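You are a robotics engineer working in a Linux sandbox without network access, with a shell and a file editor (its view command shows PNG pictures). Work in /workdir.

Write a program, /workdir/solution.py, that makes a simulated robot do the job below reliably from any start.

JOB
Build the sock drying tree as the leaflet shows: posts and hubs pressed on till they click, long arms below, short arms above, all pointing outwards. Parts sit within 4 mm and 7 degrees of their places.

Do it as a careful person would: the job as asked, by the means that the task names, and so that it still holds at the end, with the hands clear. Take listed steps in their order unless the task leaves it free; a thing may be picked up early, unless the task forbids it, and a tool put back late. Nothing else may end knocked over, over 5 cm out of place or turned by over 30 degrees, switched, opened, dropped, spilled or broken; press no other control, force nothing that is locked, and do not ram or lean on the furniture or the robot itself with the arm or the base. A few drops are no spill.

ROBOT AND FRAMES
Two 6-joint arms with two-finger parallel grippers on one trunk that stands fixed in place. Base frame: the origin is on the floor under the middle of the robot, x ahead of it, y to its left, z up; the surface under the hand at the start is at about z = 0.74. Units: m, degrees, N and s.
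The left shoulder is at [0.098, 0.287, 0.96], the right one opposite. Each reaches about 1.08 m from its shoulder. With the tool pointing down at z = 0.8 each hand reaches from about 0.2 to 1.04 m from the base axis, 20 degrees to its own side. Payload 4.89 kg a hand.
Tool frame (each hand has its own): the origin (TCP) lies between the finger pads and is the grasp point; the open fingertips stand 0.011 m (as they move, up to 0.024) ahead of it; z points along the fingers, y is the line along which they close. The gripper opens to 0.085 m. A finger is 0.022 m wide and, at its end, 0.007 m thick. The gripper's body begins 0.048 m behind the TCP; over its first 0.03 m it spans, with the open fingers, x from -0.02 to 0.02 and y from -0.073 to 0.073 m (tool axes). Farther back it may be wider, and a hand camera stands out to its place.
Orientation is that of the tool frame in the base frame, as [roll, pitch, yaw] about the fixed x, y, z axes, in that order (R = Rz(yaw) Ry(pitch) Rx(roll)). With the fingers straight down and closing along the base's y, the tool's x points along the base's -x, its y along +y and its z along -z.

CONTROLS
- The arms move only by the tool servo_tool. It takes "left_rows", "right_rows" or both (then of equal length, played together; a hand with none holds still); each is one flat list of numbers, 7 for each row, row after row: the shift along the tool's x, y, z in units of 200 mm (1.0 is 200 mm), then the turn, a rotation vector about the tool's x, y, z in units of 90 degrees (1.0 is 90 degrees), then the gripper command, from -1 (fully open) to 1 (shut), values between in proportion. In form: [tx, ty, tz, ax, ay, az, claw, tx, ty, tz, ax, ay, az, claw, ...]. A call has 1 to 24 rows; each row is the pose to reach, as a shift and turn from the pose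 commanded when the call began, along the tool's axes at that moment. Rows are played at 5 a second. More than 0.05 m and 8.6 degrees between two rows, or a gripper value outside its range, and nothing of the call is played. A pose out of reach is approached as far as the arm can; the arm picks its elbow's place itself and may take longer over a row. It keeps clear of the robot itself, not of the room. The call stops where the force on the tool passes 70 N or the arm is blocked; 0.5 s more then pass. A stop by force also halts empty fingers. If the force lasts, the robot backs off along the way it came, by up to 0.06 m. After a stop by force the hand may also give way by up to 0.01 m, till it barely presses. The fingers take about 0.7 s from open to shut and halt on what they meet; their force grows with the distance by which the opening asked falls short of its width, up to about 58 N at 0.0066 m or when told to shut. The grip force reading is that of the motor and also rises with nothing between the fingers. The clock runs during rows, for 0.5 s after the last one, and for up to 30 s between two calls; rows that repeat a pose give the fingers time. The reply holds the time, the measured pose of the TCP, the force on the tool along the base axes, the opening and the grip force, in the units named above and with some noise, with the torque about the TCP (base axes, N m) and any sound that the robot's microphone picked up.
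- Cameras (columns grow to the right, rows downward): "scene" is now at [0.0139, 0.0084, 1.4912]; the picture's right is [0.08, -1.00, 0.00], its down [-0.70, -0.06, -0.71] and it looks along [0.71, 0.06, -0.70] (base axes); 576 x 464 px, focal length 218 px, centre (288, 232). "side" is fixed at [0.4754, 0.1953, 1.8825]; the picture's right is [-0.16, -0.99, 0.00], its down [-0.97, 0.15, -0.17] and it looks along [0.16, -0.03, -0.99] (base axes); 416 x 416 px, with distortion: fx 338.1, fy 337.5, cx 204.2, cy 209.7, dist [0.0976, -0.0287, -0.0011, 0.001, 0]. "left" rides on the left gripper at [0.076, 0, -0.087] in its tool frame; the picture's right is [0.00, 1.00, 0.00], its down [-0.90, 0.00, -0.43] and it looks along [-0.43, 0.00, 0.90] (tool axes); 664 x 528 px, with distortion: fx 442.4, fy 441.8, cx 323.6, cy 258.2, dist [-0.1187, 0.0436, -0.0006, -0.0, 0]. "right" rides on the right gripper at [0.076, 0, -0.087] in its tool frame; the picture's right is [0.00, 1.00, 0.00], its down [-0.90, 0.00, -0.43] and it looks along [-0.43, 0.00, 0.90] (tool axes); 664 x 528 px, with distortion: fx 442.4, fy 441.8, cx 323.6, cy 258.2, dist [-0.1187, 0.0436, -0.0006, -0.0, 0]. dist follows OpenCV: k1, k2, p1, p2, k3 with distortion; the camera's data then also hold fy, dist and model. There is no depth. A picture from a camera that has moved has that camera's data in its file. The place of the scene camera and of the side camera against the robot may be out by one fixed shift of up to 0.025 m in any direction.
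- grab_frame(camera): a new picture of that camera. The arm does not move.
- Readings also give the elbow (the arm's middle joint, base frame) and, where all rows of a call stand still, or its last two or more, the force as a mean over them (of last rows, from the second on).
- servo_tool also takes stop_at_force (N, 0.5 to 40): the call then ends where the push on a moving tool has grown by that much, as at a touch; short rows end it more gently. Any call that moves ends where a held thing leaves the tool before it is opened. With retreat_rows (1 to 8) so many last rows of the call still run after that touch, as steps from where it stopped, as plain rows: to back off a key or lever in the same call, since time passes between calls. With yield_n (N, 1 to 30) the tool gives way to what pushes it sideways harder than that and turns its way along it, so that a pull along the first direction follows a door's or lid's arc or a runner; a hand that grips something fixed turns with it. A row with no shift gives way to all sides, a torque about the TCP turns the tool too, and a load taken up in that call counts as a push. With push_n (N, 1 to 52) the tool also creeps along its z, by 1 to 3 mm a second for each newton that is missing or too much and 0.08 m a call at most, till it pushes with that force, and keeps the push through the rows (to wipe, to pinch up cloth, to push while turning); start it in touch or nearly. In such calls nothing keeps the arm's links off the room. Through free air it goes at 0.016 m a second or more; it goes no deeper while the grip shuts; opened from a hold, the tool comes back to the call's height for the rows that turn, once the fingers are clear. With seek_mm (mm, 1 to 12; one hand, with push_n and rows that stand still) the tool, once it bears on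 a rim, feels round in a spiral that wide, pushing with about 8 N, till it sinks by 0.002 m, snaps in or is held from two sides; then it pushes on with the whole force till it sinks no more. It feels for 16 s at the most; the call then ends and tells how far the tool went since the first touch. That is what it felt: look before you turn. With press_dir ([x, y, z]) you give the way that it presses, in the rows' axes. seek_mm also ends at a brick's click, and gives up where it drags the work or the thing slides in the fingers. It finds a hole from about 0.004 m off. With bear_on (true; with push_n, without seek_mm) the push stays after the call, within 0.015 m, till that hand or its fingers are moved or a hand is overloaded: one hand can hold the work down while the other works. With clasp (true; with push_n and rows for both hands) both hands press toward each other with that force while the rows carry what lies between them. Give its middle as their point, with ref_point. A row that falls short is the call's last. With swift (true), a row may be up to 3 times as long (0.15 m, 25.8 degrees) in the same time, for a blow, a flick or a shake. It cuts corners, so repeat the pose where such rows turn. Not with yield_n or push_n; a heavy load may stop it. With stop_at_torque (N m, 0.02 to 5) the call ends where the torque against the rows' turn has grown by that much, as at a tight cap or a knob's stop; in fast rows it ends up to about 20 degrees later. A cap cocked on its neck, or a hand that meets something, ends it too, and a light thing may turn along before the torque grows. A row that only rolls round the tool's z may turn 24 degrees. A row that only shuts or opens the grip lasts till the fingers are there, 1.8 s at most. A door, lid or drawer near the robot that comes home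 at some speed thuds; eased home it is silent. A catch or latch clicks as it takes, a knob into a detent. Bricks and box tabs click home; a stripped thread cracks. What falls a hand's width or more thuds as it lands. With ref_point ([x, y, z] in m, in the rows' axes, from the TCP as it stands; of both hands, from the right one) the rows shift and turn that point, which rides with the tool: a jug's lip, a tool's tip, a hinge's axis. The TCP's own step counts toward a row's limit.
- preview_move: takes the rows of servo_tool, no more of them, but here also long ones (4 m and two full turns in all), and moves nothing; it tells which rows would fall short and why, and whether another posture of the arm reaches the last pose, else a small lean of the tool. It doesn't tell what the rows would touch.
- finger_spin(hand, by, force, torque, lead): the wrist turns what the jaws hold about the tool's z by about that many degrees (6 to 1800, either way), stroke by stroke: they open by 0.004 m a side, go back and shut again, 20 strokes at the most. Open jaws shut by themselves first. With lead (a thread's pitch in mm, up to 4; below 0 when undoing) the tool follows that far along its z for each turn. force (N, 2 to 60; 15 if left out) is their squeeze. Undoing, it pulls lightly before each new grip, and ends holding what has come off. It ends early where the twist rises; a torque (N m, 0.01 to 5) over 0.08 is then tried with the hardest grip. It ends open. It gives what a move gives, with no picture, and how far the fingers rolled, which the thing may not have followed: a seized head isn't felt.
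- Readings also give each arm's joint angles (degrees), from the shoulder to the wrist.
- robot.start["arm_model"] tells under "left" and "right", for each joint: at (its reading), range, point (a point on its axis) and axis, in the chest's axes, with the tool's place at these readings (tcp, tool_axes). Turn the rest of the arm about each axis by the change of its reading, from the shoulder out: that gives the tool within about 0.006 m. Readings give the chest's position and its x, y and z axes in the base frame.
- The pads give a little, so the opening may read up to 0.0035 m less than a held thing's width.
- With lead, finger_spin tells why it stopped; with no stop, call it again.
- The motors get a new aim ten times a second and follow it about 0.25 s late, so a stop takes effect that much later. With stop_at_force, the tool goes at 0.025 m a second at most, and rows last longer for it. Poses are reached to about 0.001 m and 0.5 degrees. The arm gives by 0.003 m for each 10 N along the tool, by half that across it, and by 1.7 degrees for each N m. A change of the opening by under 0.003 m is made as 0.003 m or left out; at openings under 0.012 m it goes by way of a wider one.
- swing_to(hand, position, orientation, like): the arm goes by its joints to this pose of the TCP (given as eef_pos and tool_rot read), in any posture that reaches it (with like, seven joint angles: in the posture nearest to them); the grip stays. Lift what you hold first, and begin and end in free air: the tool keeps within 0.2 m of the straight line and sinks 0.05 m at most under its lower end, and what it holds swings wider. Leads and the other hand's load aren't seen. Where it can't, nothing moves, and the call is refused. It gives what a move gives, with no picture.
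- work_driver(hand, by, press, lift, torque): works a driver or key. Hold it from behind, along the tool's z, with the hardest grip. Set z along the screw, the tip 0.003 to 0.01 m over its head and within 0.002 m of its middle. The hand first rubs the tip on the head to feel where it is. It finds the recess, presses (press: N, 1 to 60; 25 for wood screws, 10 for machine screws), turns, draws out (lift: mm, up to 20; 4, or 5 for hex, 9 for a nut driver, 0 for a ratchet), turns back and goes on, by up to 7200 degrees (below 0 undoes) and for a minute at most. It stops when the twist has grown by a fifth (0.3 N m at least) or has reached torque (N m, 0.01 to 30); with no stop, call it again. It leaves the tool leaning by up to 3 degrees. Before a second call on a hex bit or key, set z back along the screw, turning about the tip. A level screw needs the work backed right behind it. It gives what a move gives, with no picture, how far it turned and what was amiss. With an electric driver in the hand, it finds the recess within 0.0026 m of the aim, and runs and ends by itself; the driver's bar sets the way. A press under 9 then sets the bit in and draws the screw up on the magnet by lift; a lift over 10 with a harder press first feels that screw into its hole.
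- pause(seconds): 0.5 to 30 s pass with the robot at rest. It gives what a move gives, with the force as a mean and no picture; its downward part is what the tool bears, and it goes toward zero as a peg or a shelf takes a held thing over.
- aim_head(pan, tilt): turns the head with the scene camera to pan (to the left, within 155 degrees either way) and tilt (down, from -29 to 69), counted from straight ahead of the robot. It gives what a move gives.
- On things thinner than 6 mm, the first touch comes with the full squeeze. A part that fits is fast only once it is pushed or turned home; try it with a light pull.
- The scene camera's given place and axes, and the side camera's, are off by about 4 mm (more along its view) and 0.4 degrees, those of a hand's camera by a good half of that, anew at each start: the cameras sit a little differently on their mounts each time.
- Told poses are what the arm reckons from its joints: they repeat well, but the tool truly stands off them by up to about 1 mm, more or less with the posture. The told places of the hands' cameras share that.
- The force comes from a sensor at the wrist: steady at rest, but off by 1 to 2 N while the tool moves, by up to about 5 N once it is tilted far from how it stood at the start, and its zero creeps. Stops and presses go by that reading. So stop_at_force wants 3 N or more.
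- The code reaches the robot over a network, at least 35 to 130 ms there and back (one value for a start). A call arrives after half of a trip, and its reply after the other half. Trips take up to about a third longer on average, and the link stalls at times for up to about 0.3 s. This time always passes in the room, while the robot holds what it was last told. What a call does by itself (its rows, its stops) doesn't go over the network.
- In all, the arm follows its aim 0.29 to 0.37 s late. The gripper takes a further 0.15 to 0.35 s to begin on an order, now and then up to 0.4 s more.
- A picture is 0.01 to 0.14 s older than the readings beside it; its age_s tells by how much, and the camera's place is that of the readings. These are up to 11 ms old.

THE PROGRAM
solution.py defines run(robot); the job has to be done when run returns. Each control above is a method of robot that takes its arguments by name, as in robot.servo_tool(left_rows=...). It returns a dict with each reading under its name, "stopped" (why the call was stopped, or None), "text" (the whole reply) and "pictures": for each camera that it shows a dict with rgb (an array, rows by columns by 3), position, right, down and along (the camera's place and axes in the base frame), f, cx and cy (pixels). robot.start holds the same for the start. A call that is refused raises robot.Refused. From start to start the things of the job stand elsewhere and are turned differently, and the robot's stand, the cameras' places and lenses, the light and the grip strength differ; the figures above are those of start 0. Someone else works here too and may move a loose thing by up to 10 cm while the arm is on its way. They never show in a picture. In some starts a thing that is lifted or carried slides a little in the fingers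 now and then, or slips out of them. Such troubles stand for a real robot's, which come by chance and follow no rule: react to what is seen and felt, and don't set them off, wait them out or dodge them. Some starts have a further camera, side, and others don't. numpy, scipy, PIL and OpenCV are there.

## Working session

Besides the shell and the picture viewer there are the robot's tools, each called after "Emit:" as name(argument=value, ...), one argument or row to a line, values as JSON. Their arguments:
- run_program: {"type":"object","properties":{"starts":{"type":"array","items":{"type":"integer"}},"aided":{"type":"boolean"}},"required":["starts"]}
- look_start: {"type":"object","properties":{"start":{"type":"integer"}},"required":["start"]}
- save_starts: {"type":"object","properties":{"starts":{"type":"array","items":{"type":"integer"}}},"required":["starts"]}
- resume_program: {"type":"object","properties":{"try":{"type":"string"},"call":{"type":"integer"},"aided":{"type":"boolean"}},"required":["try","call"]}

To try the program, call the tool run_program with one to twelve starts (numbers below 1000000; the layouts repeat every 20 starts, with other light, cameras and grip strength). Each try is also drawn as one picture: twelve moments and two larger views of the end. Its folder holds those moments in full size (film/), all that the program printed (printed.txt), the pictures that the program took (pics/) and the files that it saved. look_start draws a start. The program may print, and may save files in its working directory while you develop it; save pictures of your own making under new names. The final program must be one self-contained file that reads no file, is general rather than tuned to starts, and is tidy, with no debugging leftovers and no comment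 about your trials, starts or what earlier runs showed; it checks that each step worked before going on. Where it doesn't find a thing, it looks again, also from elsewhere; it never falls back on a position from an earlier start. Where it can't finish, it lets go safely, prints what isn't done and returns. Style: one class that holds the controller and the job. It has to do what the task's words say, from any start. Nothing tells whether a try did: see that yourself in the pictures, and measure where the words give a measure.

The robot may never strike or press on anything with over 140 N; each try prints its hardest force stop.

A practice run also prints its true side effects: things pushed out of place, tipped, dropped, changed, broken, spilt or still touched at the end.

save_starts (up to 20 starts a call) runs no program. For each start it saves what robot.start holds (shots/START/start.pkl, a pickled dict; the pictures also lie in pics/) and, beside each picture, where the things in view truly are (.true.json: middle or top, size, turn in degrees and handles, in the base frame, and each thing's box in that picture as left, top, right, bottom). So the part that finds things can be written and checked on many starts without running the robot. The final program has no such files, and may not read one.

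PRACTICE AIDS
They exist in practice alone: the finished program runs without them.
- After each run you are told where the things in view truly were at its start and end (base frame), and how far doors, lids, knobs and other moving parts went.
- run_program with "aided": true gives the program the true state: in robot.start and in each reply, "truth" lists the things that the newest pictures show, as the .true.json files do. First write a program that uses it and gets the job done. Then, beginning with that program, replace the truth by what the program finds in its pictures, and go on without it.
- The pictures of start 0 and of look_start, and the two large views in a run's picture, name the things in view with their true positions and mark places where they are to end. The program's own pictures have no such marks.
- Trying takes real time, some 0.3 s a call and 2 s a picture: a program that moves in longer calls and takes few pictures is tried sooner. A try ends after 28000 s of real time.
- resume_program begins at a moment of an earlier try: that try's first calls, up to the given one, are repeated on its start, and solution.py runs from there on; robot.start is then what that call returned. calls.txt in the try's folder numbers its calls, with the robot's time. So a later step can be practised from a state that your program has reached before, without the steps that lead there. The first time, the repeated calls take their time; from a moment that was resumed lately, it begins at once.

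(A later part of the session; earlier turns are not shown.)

```bash
cd /workdir; cat dev/src/p7*.py dev/src/p8*.py
```

```text
    # ----- Handling -----

    def is_holding(self, hand):
        return abs(self.widths[hand] - GRASPS[kind_of(self.loads[hand].name)].width) < 0.004

    def pick(self, hand, name, grasp):
        """Looks at the part twice on the way to it, takes it and lifts it."""
        kind, planned = kind_of(name), self.poses[name]
        ways = GRASPS[kind]
        hold = ways.tools[grasp]
        self.picks[name][HANDS.index(hand), grasp] += 1
        if self.picks[name].sum() > MOST_PICKS:
            raise RuntimeError(f"the {kind} has been tried too often")
        self.openings[hand] = min(self.openings[hand], ways.opening)
        for backs in ((HOVER, CLOSE, 0.03, 2 * HOVER), (CLOSE, 0.03)):
            self.travel(hand, *(self.poses[name] @ hold @ frame(z=-back) for back in backs))
            if self.openings[hand] < ways.opening:
                self.set_fingers(hand, ways.opening)
            self.locate([self.look(hand)], name)
            if distance(self.poses[name], planned) > 0.02 or angle(self.poses[name], planned) > 10:
                raise RuntimeError(f"the {kind} has been moved")
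        target = self.poses[name] @ hold
        self.rack.pop(name, None)
        self.move(hand, target @ frame(z=-0.03))
        if self.feel(hand, target, 7):
            self.doubt(name, f"the fingers met something on the way to the {kind}")
        self.set_fingers(hand, 0)
        if abs(self.widths[hand] - ways.width) > 0.004:
            self.doubt(name, f"the fingers did not close on the {kind}")
        offset = untwist(inverse(self.tools[hand]) @ target) * [1, 0, 1, 0, 1, 0]
        self.loads[hand] = Record(name=name, grip=twist(offset) @ inverse(hold))
        del self.poses[name]
        self.move(hand, shifted(self.aims[hand], z=LIFT))
        if not self.is_holding(hand):
            raise RuntimeError(f"the {kind} has slipped in the fingers")

    def release(self, hand, pose):
        """Opens the fingers and draws them clear, leaving the load at that pose."""
        name = self.loads.pop(hand).name
        self.poses[name] = pose
        self.set_fingers(hand, GRASPS[kind_of(name)].opening)
        self.move(hand, self.aims[hand] @ frame(z=-CLOSE))

    def put_down(self, hand, spot, outcome):
        """Lowers the load to the spot till it touches, lets go, and sees that it has come to rest as the outcome."""
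        load = self.loads[hand]

        def aim(height):
            return shifted(spot @ inverse(load.grip), z=height)

        self.travel(hand, aim(LIFT))
        self.weigh_up(hand, self.look(hand))
        self.move(hand, aim(LIFT - 0.005))
        if not self.feel(hand, aim(0.005), 7):
            self.feel(hand, aim(-0.012), 4, 0.001)
        elif self.is_holding(hand):
            self.weigh_up(hand, self.look(hand))
        self.release(hand, outcome)
        self.locate([self.look(hand)], load.name)

    def lose(self, hand):
        """Notes the hand's load as astray since it was last held."""
        load = self.loads.pop(hand)
        self.poses[load.name] = self.tools[hand] @ load.grip
        self.astray.append(load.name)

    def let_go(self, hand):
        """Lowers the load, however it hangs, and lets go at the touch."""
        self.feel(hand, shifted(self.aims[hand], z=TABLE + 0.01 - self.aims[hand][2, 3]), 4, 0.01)
        self.lose(hand)
        self.set_fingers(hand, min(self.widths[hand] + 0.022, FULL_OPENING))
        self.move(hand, self.aims[hand] @ frame(z=-CLOSE))

    def lay_down(self, hand):
        """Lets go of the load where the table is the most free."""
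        tool, points = self.aims[hand], map_points()[::3, ::3].reshape(-1, 3)
        free = np.minimum(map_value(self.table_edge, points), gaps(as_balls(points + 0.012 * UP), self.bodies(), 0.15))
        shifts = (points - tool[:3, 3])[np.argsort(0.1 * np.linalg.norm(points - tool[:3, 3], axis=1) - free)]
        self.travel(hand, *(shifted(tool, x, y, z + 0.24) for x, y, z in shifts[:150]))
        self.let_go(hand)

    def drag_out(self, name):
        """Pinches a part that cannot be picked up, draws it over the table and looks where it has got to."""
        ways = self.pinches(name) if name not in self.rack else []
        ways = ways[3 * self.drags:][:12] + ways[:3]
        way = next((way for way in ways if self.route(way.hand, way.tool @ frame(z=-HOVER))), None)
        if way is None:
            self.doubt(next(iter(self.group(name))), f"no hand can get at the {kind_of(name)}")
        self.drags += 1
        self.travel(way.hand, way.tool @ frame(z=-HOVER))
        self.set_fingers(way.hand, way.opening)
        self.feel(way.hand, way.tool, 4)
        self.set_fingers(way.hand, 0)
        if self.widths[way.hand] < 0.005:
            self.doubt(name, f"the fingers did not close on the {kind_of(name)}")
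        self.loads[way.hand] = Record(name=name, grip=inverse(self.tools[way.hand]) @ self.poses.pop(name))
        self.feel(way.hand, way.end, 6, 0.007)
        self.let_go(way.hand)
        self.search()

    def shift_aside(self, name):
        """Carries the part to a better spot, or else a loose part that is near enough to be in the way."""
        balls = carried(part_balls(kind_of(name)), self.poses[name][None])
        gap_to = {other: gaps(balls, placed(SHAPES[kind_of(other)], self.poses[other]), 0.06).min()
                  for other in self.poses if other != name and other not in self.tree and other not in self.rack}
        for part in [name] + sorted((other for other in gap_to if gap_to[other] < 0.06), key=gap_to.get):
            way = self.choose_spot(part, 0.03 if part == name else 0.06)
            if way:
                self.pick(way.hand, part, way.grasp)
                return self.put_down(way.hand, way.spot, way.outcome)
        self.drag_out(name)

    def line_up(self, hand, seat):
        """Brings the load to just above its seat, by pictures that show both; gives the tool's pose at home."""
        load = self.loads[hand]
        step = STEPS[kind_of(load.name)]

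        def aim(height):
            return shifted(self.poses["foot"] @ seat @ inverse(load.grip), z=step.depth + height)

        self.travel(hand, aim(0.018) @ frame(x=-0.04 if step.count == 1 else -0.022), aim(0.018))
        views = []
        for _ in range(5):
            view = self.look(hand)
            if not self.weigh_up(hand, view):
                raise RuntimeError(f"the {kind_of(load.name)} is not seen between the fingers")
            views = views[:1] + [self.past_load(hand, view)]
            self.locate(views, "foot", list(trunk_of(self.tree))[-2:])
            if len(views) > 1 and distance(self.tools[hand], aim(0.007)) < 0.002:
                return aim(-step.depth)
            if distance(self.poses["foot"], self.site) > 0.02:
                raise RuntimeError("the tree has been moved")
            if self.feel(hand, aim(0.007), 6):
                raise RuntimeError(f"the {kind_of(load.name)} met something above its seat")
        raise RuntimeError(f"the {kind_of(load.name)} does not settle over its seat")

    def push(self, hand, force):
        down = [float(value) for value in -self.tools[hand][2, :3]]
        self.play(hand, [self.aims[hand]] * 7, push_n=force, press_dir=down)

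    def left_over(self, hand, home):
        return self.tools[hand][2, 3] - home[2, 3]

    def enter(self, hand, home, depth):
        """Lowers the load into its seat, feeling about for it if need be; gives the tool's pose at home."""
        rim = depth - 0.0035
        for x, y in PROBES:
            aim = home @ frame(x * MM, y * MM)
            self.move(hand, shifted(aim, z=max(depth, rim) + 0.004))
            self.feel(hand, shifted(aim, z=-0.002), 4, 0.002)
            rim = max(rim, self.left_over(hand, home))
            self.push(hand, 8)
            if not self.is_holding(hand):
                break
            if self.left_over(hand, home) < rim - 0.005:
                return aim
            self.move(hand, shifted(aim, z=max(depth, rim) + 0.007))
        raise RuntimeError(f"the {kind_of(self.loads[hand].name)} did not enter its seat")

    def press_on(self, hand, home, clicks):
        """Presses harder and harder till a click is heard; without one, a light pull tells whether the load is fast."""
        for force in (20, 35, 50, 52):
            if self.clicks == clicks:
                self.push(hand, force)
        if self.clicks > clicks:
            return True
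        self.move(hand, self.tools[hand])
        return self.feel(hand, shifted(self.aims[hand], z=0.008), 4, 0.0005)

    def ease_in(self, hand, home, mouth):
        """Rocks an arm whose peg jams about the hole's mouth, till it slides down."""
        for tilt in (-2, -2, -2, 8):
            if self.left_over(hand, home) > 0.0025:
                self.move(hand, shifted(mouth @ frame(pitch=tilt) @ inverse(mouth) @ self.tools[hand], z=0.002))
                self.push(hand, 8)
        if self.left_over(hand, home) > 0.009:
            raise RuntimeError(f"the {kind_of(self.loads[hand].name)} jams in its seat")

    def insert(self, hand, seat):
        """Puts the load into its seat and lets go.  It counts as built in if it is fast, or felt and seen to sit."""
        name = self.loads[hand].name
        step = STEPS[kind_of(name)]
        home, clicks = self.line_up(hand, seat), self.clicks
        home, place = self.enter(hand, home, step.depth), self.poses["foot"] @ seat
        if step.count > 1:
            self.ease_in(hand, home, place @ frame(z=step.depth))
        elif self.press_on(hand, home, clicks):
            self.tree[name] = seat
            return self.release(hand, place)
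        left_over = self.left_over(hand, home)
        self.release(hand, shifted(place, z=max(left_over - 0.001, 0)))
        self.locate([self.look(hand)], name)
        if step.count == 1 or left_over > 0.0035 or not is_home(self.poses[name], place):
            raise RuntimeError(f"the {kind_of(name)} is not home in its seat")
        self.tree[name], self.poses[name] = seat, place

    # ----- Setbacks -----

    def lift_clear(self, hand):
        """Feels its way up with a load that may have swung, and away from the tree if it catches there."""
        load = self.loads[hand]
        outwards = 0.05 * unit((self.tools[hand] - self.site)[:3, 3] * [1, 1, 0])
        if self.tools[hand][2, 3] < TABLE + 0.33 and self.feel(hand, shifted(self.aims[hand], z=CLOSE), 4, 0.002):
            self.feel(hand, shifted(self.aims[hand], *outwards), 4, 0.002)
            self.feel(hand, shifted(self.aims[hand], z=CLOSE), 4, 0.002)
        if not self.weigh_up(hand, self.look(hand)):
            x, _, z = middle_of(SHAPES[kind_of(load.name)], inverse(PADS) @ load.grip)
            load.grip = swung(load.grip, -np.degrees(np.arctan2(x, z)) * (abs(x) > LEAST_LEVER))

    def withdraw(self, hand):
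        """Notes a load that is gone as astray, and draws the hand clear of whatever it is near."""
        if hand in self.loads:
            self.set_fingers(hand, 0)
            if self.widths[hand] > 0.003:
                return self.lift_clear(hand)
            self.lose(hand)
        if self.openings[hand] == 0:
            self.set_fingers(hand, min(self.widths[hand] + 0.022, FULL_OPENING))
        room = self.room(hand, self.tools[hand][None], self.widths[hand], self.bodies())[0]
        if room[1] < 0.015 or room[2] < 0.04:
            self.feel(hand, self.aims[hand] @ frame(z=-CLOSE), 7)

    def regain(self, is_urgent):
        """Gets back to a state with the hands empty and every thing's place known."""
        for hand in HANDS:
            self.withdraw(hand)
        self.search()
        for hand, load in list(self.loads.items()):
            way = None if is_urgent else self.choose_spot(load.name)
            if way:
                self.put_down(hand, way.spot, way.outcome)
            else:
                self.lay_down(hand)
                self.search()

    def attempt(self, step, *arguments):
        """Does the step and tells whether it worked.  After a setback things are set in order again."""
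        for failures in range(MOST_IN_A_ROW + 1):
            try:
                if failures:
                    self.regain(failures > 3)
                else:
                    step(*arguments)
                return not failures
            except self.troubles as trouble:
                print(f"Setback: {str(trouble).split(';')[0]}.")
                self.setbacks += 1
                if failures == MOST_IN_A_ROW or self.setbacks > MOST_SETBACKS or self.knocks > MOST_KNOCKS:
                    raise

    def clear_away(self, hand):
        """Leaves the hand empty and away from the work, as far as that can be done."""
        with suppress(*self.troubles):
            self.withdraw(hand)
        for put_away in (self.lay_down, self.let_go):
            if hand in self.loads:
                with suppress(*self.troubles):
                    put_away(hand)
        with suppress(*self.troubles):
            self.park(hand)

    # ----- The job -----

    def prepare_site(self):
        """Clears a site, makes every part fit to be fetched, and stands the foot there."""
        for hand in HANDS:
            self.calibrate(hand)
        self.site = self.choose_site()
        for kind in STEPS:
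            for step in self.assignment(kind, self.site):
                if not step.hand:
                    self.shift_aside(step.name)
        if self.site is not self.poses["foot"]:
            way = self.foot_transfer(self.site, self.bodies("foot"))
            self.pick(way.hand, "foot", way.grasp)
            self.put_down(way.hand, way.spot, way.spot)
            for hand in HANDS:
                self.calibrate(hand)

    def add_part(self, kind):
        """Takes one step towards having all the parts of that kind in the tree.

        Parts that are off the table or awkward to fetch come first, as the growing tree only adds to that.
        """
        if len(self.tree) == 1 and distance(self.poses["foot"], self.site) > 0.02:
            self.prepare_site()
        self.site = self.poses["foot"]
        step = min(self.assignment(kind, self.site), key=lambda step: (self.is_on_table(step.name), bool(step.hand)))
        if step.hand:
            self.pick(step.hand, step.name, step.grasp)
            self.insert(step.hand, step.seat)
        else:
            self.shift_aside(step.name)

    def sits(self, name, views):
        """Whether the views show a part of the tree in its place."""
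        shape, place = SHAPES[kind_of(name)], self.poses[name]
        result = examine(views, shape, place, IN_SEAT, self.bodies(name), reaches=(5, 3, 2, 2))
        return result.is_good and is_home(result.pose, place)

    def inspect(self):
        """Looks at the arms from above, as they are not fast.  One that has left its place counts as not built in."""
        doubtful, views = [name for name in self.tree if name not in trunk_of(self.tree)], []
        for reach, hands in product((0.3, 0.24, 0.2), (HANDS, HANDS[::-1])):
            if doubtful:
                middles = [middle_of(SHAPES[kind_of(name)], self.poses[name]) for name in doubtful]
                views += filter(None, [self.look_at(np.mean(middles, axis=0), reach, hands)])
            if doubtful and len(views) > 1:
                self.locate(views[-2:], "foot", list(trunk_of(self.tree)))
                doubtful = [name for name in doubtful if not self.sits(name, views[-2:])]
        for name in doubtful:
            del self.tree[name]
            self.astray.append(name)
        if doubtful:
            raise RuntimeError(f"a {kind_of(doubtful[0])} has left its seat")

    def lacking(self):
        """The kind of each part that is not built in, in the leaflet's order."""
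        return [kind for kind in STEPS for name in names_of(kind) if name not in self.tree]

    def build(self):
        self.attempt(self.search)
        while not self.attempt(self.prepare_site):
            continue
        for storey in STOREYS:
            is_done = False
            while not is_done:
                kinds = [kind for kind in self.lacking() if kind in storey]
                if kinds:
                    self.attempt(self.add_part, kinds[0])
                else:
                    is_done = self.attempt(self.inspect)

    def work(self):
        """Builds the tree, clears the hands away and reports."""
        try:
            self.build()
        except self.troubles as trouble:
            print(f"Stopped: {trouble}.")
        for hand in sorted(HANDS, key=lambda hand: distance(self.tools[hand], HOMES[hand]), reverse=True):
            self.clear_away(hand)
        print(f"Not built in: {', '.join(self.lacking())}." if self.lacking() else "The sock drying tree is built.")


def run(robot):
    TreeBuilder(robot).work()
```

```bash
cd /workdir; cat dev/src/p2*.py
```

```text
# ---------------------------------------------------------------------------------------------
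# Pictures
# ---------------------------------------------------------------------------------------------

PAINTS = ("teal", "orange", "wood", "white", "black")

# How far the pose of a thing may be off: in mm along and degrees about level axes.
ON_TABLE = (6, 6, 0.3, 0.05, 0.05, 5)
NEAR_TABLE = (8, 8, 3, 0.3, 0.3, 8)    # as a camera that is not calibrated sees it
IN_SEAT = (2, 2, 3, 2, 3, 3)
ANYHOW = (8, 8, 6, 6, 6, 8)


def ramp(values, low, high):
    return np.clip((values - low) / (high - low), 0, 1)


def paint_maps(rgb, table):
    """How much each pixel looks like each paint, judged against the colour of the table top."""
    logs = np.log(np.maximum(cv2.GaussianBlur(rgb, (0, 0), 1.0), 0) + 4)
    relative = logs - np.log(table + 4).astype(np.float32)
    red, blue = relative[..., 0] - relative[..., 1], relative[..., 2] - relative[..., 1]
    light, warm = relative.mean(axis=2), ramp(red - blue, 0.25, 0.45)
    orange = ramp(red + 0.4 * np.maximum(blue, -0.5) + 0.1 * np.maximum(light, -0.3), 0.26, 0.32)
    maps = {"teal": ramp(np.maximum(blue, 0) - red, 0.12, 0.32), "orange": orange, "wood": warm * (1 - orange)}
    neutral = (1 - warm) * (1 - orange) * ramp(red + blue / 2 + 0.2 * np.maximum(light, 0), 0.05, 0.12)
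    maps["white"] = neutral * ramp(light, -0.55, -0.3)
    maps["black"] = neutral - maps["white"]
    maps["table"] = np.clip(1 - sum(maps.values()), 0, 1) * ramp(light, -1.0, -0.6)
    return maps


@lru_cache(maxsize=4)
def lens_maps(width, height, fx, fy, cx, cy, distortion, border):
    real = np.array([[fx, 0, cx], [0, fy, cy], [0, 0, 1]])
    ideal = np.array([[fx, 0, cx + border], [0, fx, cy + border], [0, 0, 1]])
    size = (width + 2 * border, height + 2 * border)
    columns, rows = cv2.initUndistortRectifyMap(real, np.array(distortion), None, ideal, size, cv2.CV_32FC1)
    return columns, rows, (columns > 1) & (columns < width - 2) & (rows > 1) & (rows < height - 2)


def told_pose(picture):
    """The camera's pose as the robot gives it."""
    pose = frame(*picture["position"])
    pose[:3, :3] = Rotation.from_matrix(np.array([picture[k] for k in ("right", "down", "along")]).T).as_matrix()
    return pose


def pinhole_view(picture, pose, border=24):
    """The picture freed of distortion."""
    height, width = picture["rgb"].shape[:2]
    columns, rows, framed = lens_maps(width, height, picture["f"], picture.get("fy", picture["f"]), picture["cx"],
                                      picture["cy"], tuple(picture.get("dist", np.zeros(5))), border)
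    rgb = cv2.remap(picture["rgb"], columns, rows, cv2.INTER_CUBIC, borderMode=cv2.BORDER_REPLICATE)
    return Record(rgb=rgb.astype(np.float32), framed=framed, usable=framed, pose=pose, f=picture["f"],
                  centre=np.array([picture["cx"], picture["cy"]]) + border)


def without(view, shape):
    """The view with the pixels that the shape covers left out."""
    return Record(**{**vars(view), "usable": view.usable & (render(view, shape) == 0)})


def table_colour(view):
    """The median of the pixels that have the table's pale green, or None if there are few."""
    pixels = cv2.blur(view.rgb, (5, 5))[view.usable][::7]
    logs = np.log(np.maximum(pixels, 0) + 4)
    greenness = logs[:, 1] - (logs[:, 0] + logs[:, 2]) / 2
    chosen = (greenness > 0.07) & (greenness < 0.25) & (pixels[:, 1] > 60) & (np.abs(logs[:, 0] - logs[:, 2]) < 0.3)
    return np.median(pixels[chosen], axis=0) if chosen.mean() > 0.1 else None


def project(view, points, pose=None):
    pose = view.pose if pose is None else pose
    local = (np.asarray(points) - pose[:3, 3]) @ pose[:3, :3]
    return view.centre + view.f * local[..., :2] / np.maximum(local[..., 2:], 0.005)


def on_level(view, pixels, height):
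    """Where the pixels' rays meet the level plane at that height."""
    pixels = np.asarray(pixels, float)
    rays = np.concatenate([(pixels - view.centre) / view.f, np.ones_like(pixels[..., :1])], -1) @ view.pose[:3, :3].T
    return view.pose[:3, 3] + rays * (height - view.pose[2, 3]) / np.minimum(rays[..., 2:], -0.01)


def sample(image, pixels):
    if not pixels.size:
        return np.zeros(pixels.shape[:2])
    return cv2.remap(np.asarray(image, np.float32), np.ascontiguousarray(pixels, np.float32), None, cv2.INTER_LINEAR)


def fill(image, pixels, value):
    outline = np.clip(pixels * 16, -2e5, 2e5).round().astype(np.int32)
    cv2.fillConvexPoly(image, cv2.convexHull(outline), value, shift=4)


def render(view, shape, others=()):
    """A picture that holds the number of each paint, from one on; the others' numbers are negative."""
    image = np.zeros(view.usable.shape, np.int16)
    bodies = [(body, 1) for body in shape] + [(body, -1) for body in others]
    eye, along = view.pose[:3, 3], view.pose[:3, 2]
    for body, sign in sorted(bodies, key=lambda item: -np.linalg.norm(apply(item[0].pose, item[0].middle) - eye)):
        corners = apply(body.pose, body.corners)
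        if ((corners - eye) @ along).max() > 0.02:
            fill(image, project(view, corners), sign * (PAINTS.index(body.paint) + 1))
    return image


def grown(mask, size):
    return cv2.dilate(mask.astype(np.uint8), np.ones((size, size))) > 0


def crossing(body, eye, points):
    """Where the rays from the eye enter the body, as a share of the way to the points."""
    back = inverse(body.pose)
    start = apply(back, eye)
    outside = body.planes[:, :3] @ start + body.planes[:, 3]
    rate = (apply(back, points) - start) @ body.planes[:, :3].T
    share = -outside / np.where(np.abs(rate) < 1e-12, 1e-12, rate)
    enter = np.where(rate < 0, share, 0).max(axis=1)
    leave = np.where(rate >= 0, share, np.inf).min(axis=1)
    return np.where(enter < leave, enter, np.inf)


def ray_gap(eye, points, place):
    """How far the rays from the eye through the points pass from the place."""
    return np.linalg.norm(np.cross(unit(points - eye), place - eye), axis=1)


def visible_edges(view, shape, others):
    """Points on the shape's outlines and hole rims that the camera can see.

    glance says how flatly the face beside each point is seen; such faces mirror their surroundings.
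    """
    eye = view.pose[:3, 3]
    pieces = []
    for number, body in enumerate(shape):
        local_eye = apply(inverse(body.pose), eye)
        for is_rim, samples in enumerate((body.edges, body.rims)):
            place, along, normal_a, normal_b = samples.transpose(1, 0, 2)
            sight = unit(local_eye - place)
            facing_a, facing_b = (normal_a * sight).sum(1), (normal_b * sight).sum(1)
            outward = unit(np.cross(along, sight))
            outward *= np.sign((outward * (normal_b if is_rim else normal_a + normal_b)).sum(1))[:, None]
            shown = (facing_a > 0 if is_rim else facing_a * facing_b < 0) & (np.abs((sight * along).sum(1)) < 0.985)
            place = apply(body.pose, place + outward * body.rounding * (not is_rim))
            labels = np.tile([number, PAINTS.index(body.paint), is_rim], (len(place), 1))
            pieces.append(np.column_stack([place, outward @ body.pose[:3, :3].T, along @ body.pose[:3, :3].T,
                                           1 - np.maximum(facing_a, facing_b), labels])[shown])
    rows = np.concatenate(pieces)
    rows = rows[sample(~grown(~view.usable, 5), project(view, rows[None, :, :3]))[0] > 0.99]
    place, outward, along, glance = rows[:, :3], rows[:, 3:6], rows[:, 6:9], rows[:, 9]
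    owner, paint, is_rim = rows[:, 10:].astype(int).T
    shown = np.ones(len(rows), bool)
    for number, body in enumerate(shape + others if len(rows) else []):
        if ray_gap(eye, place, apply(body.pose, body.middle)).min() < np.linalg.norm(body.half) + MM:
            inner, outer = (crossing(body, eye, place + side * outward * 0.7 * MM) for side in (-1, 1))
            blends_in = (paint == PAINTS.index(body.paint)) & (is_rim == 0) & (outer < 1.3)
            shown &= (owner == number) | (np.minimum(inner, outer) > 0.99) & ~blends_in
    return Record(place=place[shown], outward=outward[shown], along=along[shown], glance=glance[shown],
                  paint=paint[shown], is_rim=is_rim[shown] == 1)


def match_edges(view, edges, reach):
    """Looks across each edge point, up to reach pixels each way, for the edge in the picture."""
    pixels = project(view, edges.place)
    along = unit(project(view, edges.place + 0.1 * MM * edges.along) - pixels)
    across = along[:, ::-1] * [1, -1]
    across *= np.sign(((project(view, edges.place + 0.1 * MM * edges.outward) - pixels) * across).sum(1))[:, None]
    steps = np.arange(-2 * round(reach) - 2, 2 * round(reach) + 3) / 2

    def profile(image, offset):
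        line = pixels[:, None] + (steps + offset)[None, :, None] * across[:, None]
        return sum(sample(image, line + k * along[:, None]) for k in (-1, 0, 1)) / 3

    change = profile(view.rgb, 0.75) - profile(view.rgb, -0.75)
    strength = np.linalg.norm(change, axis=2)
    weight = np.zeros_like(strength)
    for number in np.unique(edges.paint):
        inside, outside = (profile(view.paints[PAINTS[number]], offset) for offset in (-2, 2))
        contrast = 1 - outside * (0.4 if PAINTS[number] in ("white", "wood") else 0.9)
        contrast = np.where(edges.is_rim[:, None], np.where(change.sum(2) < 0, 1, 0.3), contrast)
        inside = np.maximum(inside, 0.05 + 0.45 * ramp(edges.glance, 0.4, 0.6)[:, None])
        weight = np.where((edges.paint == number)[:, None], inside * contrast, weight)
    peak = np.zeros(strength.shape, bool)
    peak[:, 1:-1] = (strength[:, 1:-1] >= strength[:, :-2]) & (strength[:, 1:-1] > strength[:, 2:])
    score = peak * np.sqrt(np.maximum(strength - 5, 0)) * weight
    best = np.clip((score * np.exp(-0.5 * (steps / reach) ** 2)).argmax(axis=1), 1, len(steps) - 2)
    before, at, after = (strength[np.arange(len(best)), best + k] for k in (-1, 0, 1))
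    offset = steps[best] + 0.25 * np.clip((before - after) / np.minimum(before - 2 * at + after, -1e-6), -1, 1)
    return Record(pixels=pixels + offset[:, None] * across, across=across, offset=offset,
                  weight=ramp(score[np.arange(len(best)), best], 0.5, 4.0))


def fit(views, shape, guess, spread, others=(), reaches=(8, 5, 3, 2), pivot=np.eye(4), mount_spread=(), flanks=1.0):
    """Fits the shape's pose to the edges in the views.

    spread says how far the guess may be off: in mm along and degrees about the axes of the pivot,
    a frame in the shape.  With mount_spread the camera's seat on the hand is fitted as well.
    Gives the pose, that seat, the share of the expected edges that were found in place, and their weight.
    """
    scale = np.array([*spread, *mount_spread]) * np.tile([MM] * 3 + [np.pi / 180] * 3, 1 + bool(mount_spread))
    values, base, back = np.zeros(len(scale) + 1), guess @ pivot, inverse(pivot)
    cameras = [view.pose for view in views]
    error = weight = worth = np.zeros(0)

    def poses(values):
        moves = values[:-1] * scale
        return base @ twist(moves[:6]) @ back, twist(moves[6:]) if mount_spread else np.eye(4)

    def misfit(values):
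        pose, seat = poses(values)
        halo = 0.3 * values[-1]
        return np.concatenate([((project(view, apply(pose, points), camera @ seat) - match.pixels)
                                * match.across).sum(1) + halo for view, camera, points, match in matches])

    for reach in reaches:
        pose, seat = poses(values)
        matches = []
        for view, camera in zip(views, cameras):
            view = Record(**{**vars(view), "pose": camera @ seat})
            edges = visible_edges(view, placed(shape, pose), list(others))
            if len(edges.place):
                matches.append((view, camera, apply(inverse(pose), edges.place), match_edges(view, edges, reach)))
        if not matches:
            break
        weight = np.concatenate([match.weight for *_, match in matches])
        worth = np.concatenate([np.where(np.abs(match.across[:, 0]) > 0.7, flanks, 1) for *_, match in matches])
        for _ in range(5):
            error = misfit(values)
            slope = np.stack([misfit(values + step) - error for step in 0.01 * np.eye(len(values))], 1) / 0.01
            trust = 0.5 * weight * worth / (1 + (error / (0.25 * reach)) ** 2)
            values = values - np.linalg.solve(slope.T @ (trust[:, None] * slope) + np.eye(len(values)),
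                                              slope.T @ (trust * error) + values)
        error = misfit(values)
    pose, seat = poses(values)
    found = np.sum((np.abs(error) < 1.0) & (weight > 0.2)) / max(len(error), 20)
    return Record(pose=pose, seat=seat, found=found, support=np.exp(-0.5 * (error / 0.6) ** 2) @ (weight * worth))


def agreement(view, shape, others=()):
    """Gives how well the picture's paints fill the shape and end at it, and how much of it is in sight."""
    whole, labels = render(view, shape) > 0, render(view, shape, others)
    inside = (labels > 0) & view.usable
    if inside.sum() < 30:
        return 0.0, 0.0
    around = grown(inside, 11) & ~grown(whole, 3) & view.usable
    scores, weights = [], []
    for number in np.unique(labels[inside]):
        paint, area, rim = view.paints[PAINTS[number - 1]], inside & (labels == number), around & (labels != -number)
        scores.append(paint[area].mean() - 0.4 * paint[rim].sum() / max(rim.sum(), 30))
        weights.append(np.sqrt(area.sum()))
    corners = project(view, corners_of(shape))
    score = np.exp(np.average(np.log(np.maximum(scores, 0.02)), weights=weights))
    return score, sample(view.framed, corners[None]).mean() * inside.sum() / whole.sum()


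def crosswise_contrast(view, shape, others):
    """How clearly the paints end at those outlines of the shape that run from left to right in the view."""
    edges = visible_edges(view, shape, others)
    pixels = project(view, edges.place)
    across = unit(project(view, edges.place + 0.1 * MM * edges.outward) - pixels)
    lines = pixels[:, None] + np.array([-3, -1.5, 1.5, 3])[:, None] * across[:, None]
    weight = ~edges.is_rim * (np.abs(across[:, 1]) > 0.7) * np.where(edges.glance > 0.6, 0.2, 1)
    return sum(weight @ (sample(view.paints[PAINTS[number]], lines) @ [1, 1, -1, -1] * (edges.paint == number))
               for number in np.unique(edges.paint))


def best_matches(view, free_paints, shape, postures, seed, size):
    """Slides pictures of the shape in each posture over the seed pixel; gives the poses that match best.

    size is the shape's width in pixels; the work is done at a scale that makes it about 60.
    """
    scale = min(1.0, 60 / size)
    small = Record(pose=view.pose, f=view.f * scale, centre=(view.centre - seed) * scale + 80,
                   usable=np.ones((160, 160)))
    warp = np.column_stack([scale * np.eye(2), 80 - scale * seed])
    known = cv2.warpAffine(view.usable.astype(np.float32), warp, (160, 160))
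    paints = {number: cv2.warpAffine(cv2.GaussianBlur(free_paints[paint], (0, 0), 0.4 / scale), warp, (160, 160))
              for number, paint in enumerate(PAINTS, 1) if any(body.paint == paint for body in shape)}
    level = TABLE + 0.02
    matches = []
    for posture in postures:
        pose = frame(*on_level(view, seed, level)[:2], TABLE) @ posture
        labels = render(small, placed(shape, pose))
        left, top, width, height = cv2.boundingRect(grown(labels, 5).astype(np.uint8))
        labels = labels[top:top + height, left:left + width]
        rim = grown(labels, 5) & (labels == 0)
        score, total = 0, 1e-9
        for number in set(paints) & set(np.unique(labels)):
            area = labels == number
            kernel = (area / area.sum() - 0.7 * rim / max(rim.sum(), 1)).astype(np.float32)
            score += np.sqrt(area.sum()) * cv2.matchTemplate(paints[number] + 0.4 * (1 - known), kernel, cv2.TM_CCORR)
            total += np.sqrt(area.sum())
        if np.ndim(score):
            rows, columns = np.nonzero(grown(labels, 3))
            rows, columns = np.clip(80 - rows, 0, score.shape[0] - 1), np.clip(80 - columns, 0, score.shape[1] - 1)
            best = score[rows, columns].argmax()
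            shift = np.array([columns[best] - left, rows[best] - top]) / scale
            move = on_level(view, seed + shift, level) - on_level(view, seed, level)
            matches.append((score[rows[best], columns[best]] / total, shifted(pose, *move)))
    matches.sort(key=lambda match: -match[0])
    chosen = []
    for score, pose in matches:
        if score > max(0.25, matches[0][0] - 0.15) and all(angle(pose, other) > 25 for other in chosen):
            chosen.append(pose)
    return chosen[:5]


def examine(views, shape, guess, spread, others=(), **options):
    """Fits the shape and rates the result in the view that shows the most of it."""
    result = fit(views, shape, guess, spread, others, **options)
    result.score, result.in_sight = max((agreement(view, placed(shape, result.pose), others) for view in views),
                                        key=lambda rating: rating[1])
    result.is_good = result.score > 0.5 and result.found > 0.45 and result.in_sight > 0.1
    result.merit = result.score + result.found
    return result


def level_pivot(shape, pose):
    """A frame in the shape that lies at its middle and stands level while the shape has that pose."""
    return inverse(pose) @ frame(*middle_of(shape, pose))


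def detect(view, shape, postures, spread, others, area):
    """All the places in the view, and in that area of the map, where the shape rests in one of the postures."""
    others, results = list(others), []
    width = np.linalg.norm(np.ptp(corners_of(shape), axis=0))
    places = on_level(view, np.indices(view.usable.shape[::-1]).T, TABLE + 0.02)
    sizes = width * view.f / np.linalg.norm(places - view.pose[:3, 3], axis=2)

    def unexplained():
        labels = render(view, others)
        return {paint: view.paints[paint] * (view.usable & ~grown(labels == number, 5))
                for number, paint in enumerate(PAINTS, 1)}

    paints = unexplained()
    blobs = cv2.GaussianBlur(paints[shape[0].paint], (0, 0), 0.003 * sizes.max() / width)
    _, labels, boxes, _ = cv2.connectedComponentsWithStats((blobs > 0.5).astype(np.uint8))
    extent = boxes[:, 2:4].max(axis=1)[labels] / sizes
    untried = (blobs > 0.5) & (extent > 0.3) & (extent < 2.5) & map_value(area, places)
    for _ in range(12):
        if not untried.any():
            break
        seed = np.array(cv2.minMaxLoc(cv2.blur(blobs, (15, 15)) * untried)[3])
        size = sizes[seed[1], seed[0]]
        fits = [examine([view], shape, guess, spread, others, reaches=(size / 16, 5, 3, 2),
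                        pivot=level_pivot(shape, guess))
                for guess in best_matches(view, paints, shape, postures, seed, size)]
        best = max(fits, key=lambda result: result.merit, default=None)
        if best and best.is_good and best.in_sight > 0.25:
            results.append(best)
            others += placed(shape, best.pose)
            paints = unexplained()
            untried &= ~grown(render(view, placed(shape, best.pose)), 11)
        untried &= cv2.circle(np.ones(untried.shape, np.uint8), seed.tolist(), round(size / 2.5), 0, -1) > 0
    return results
```

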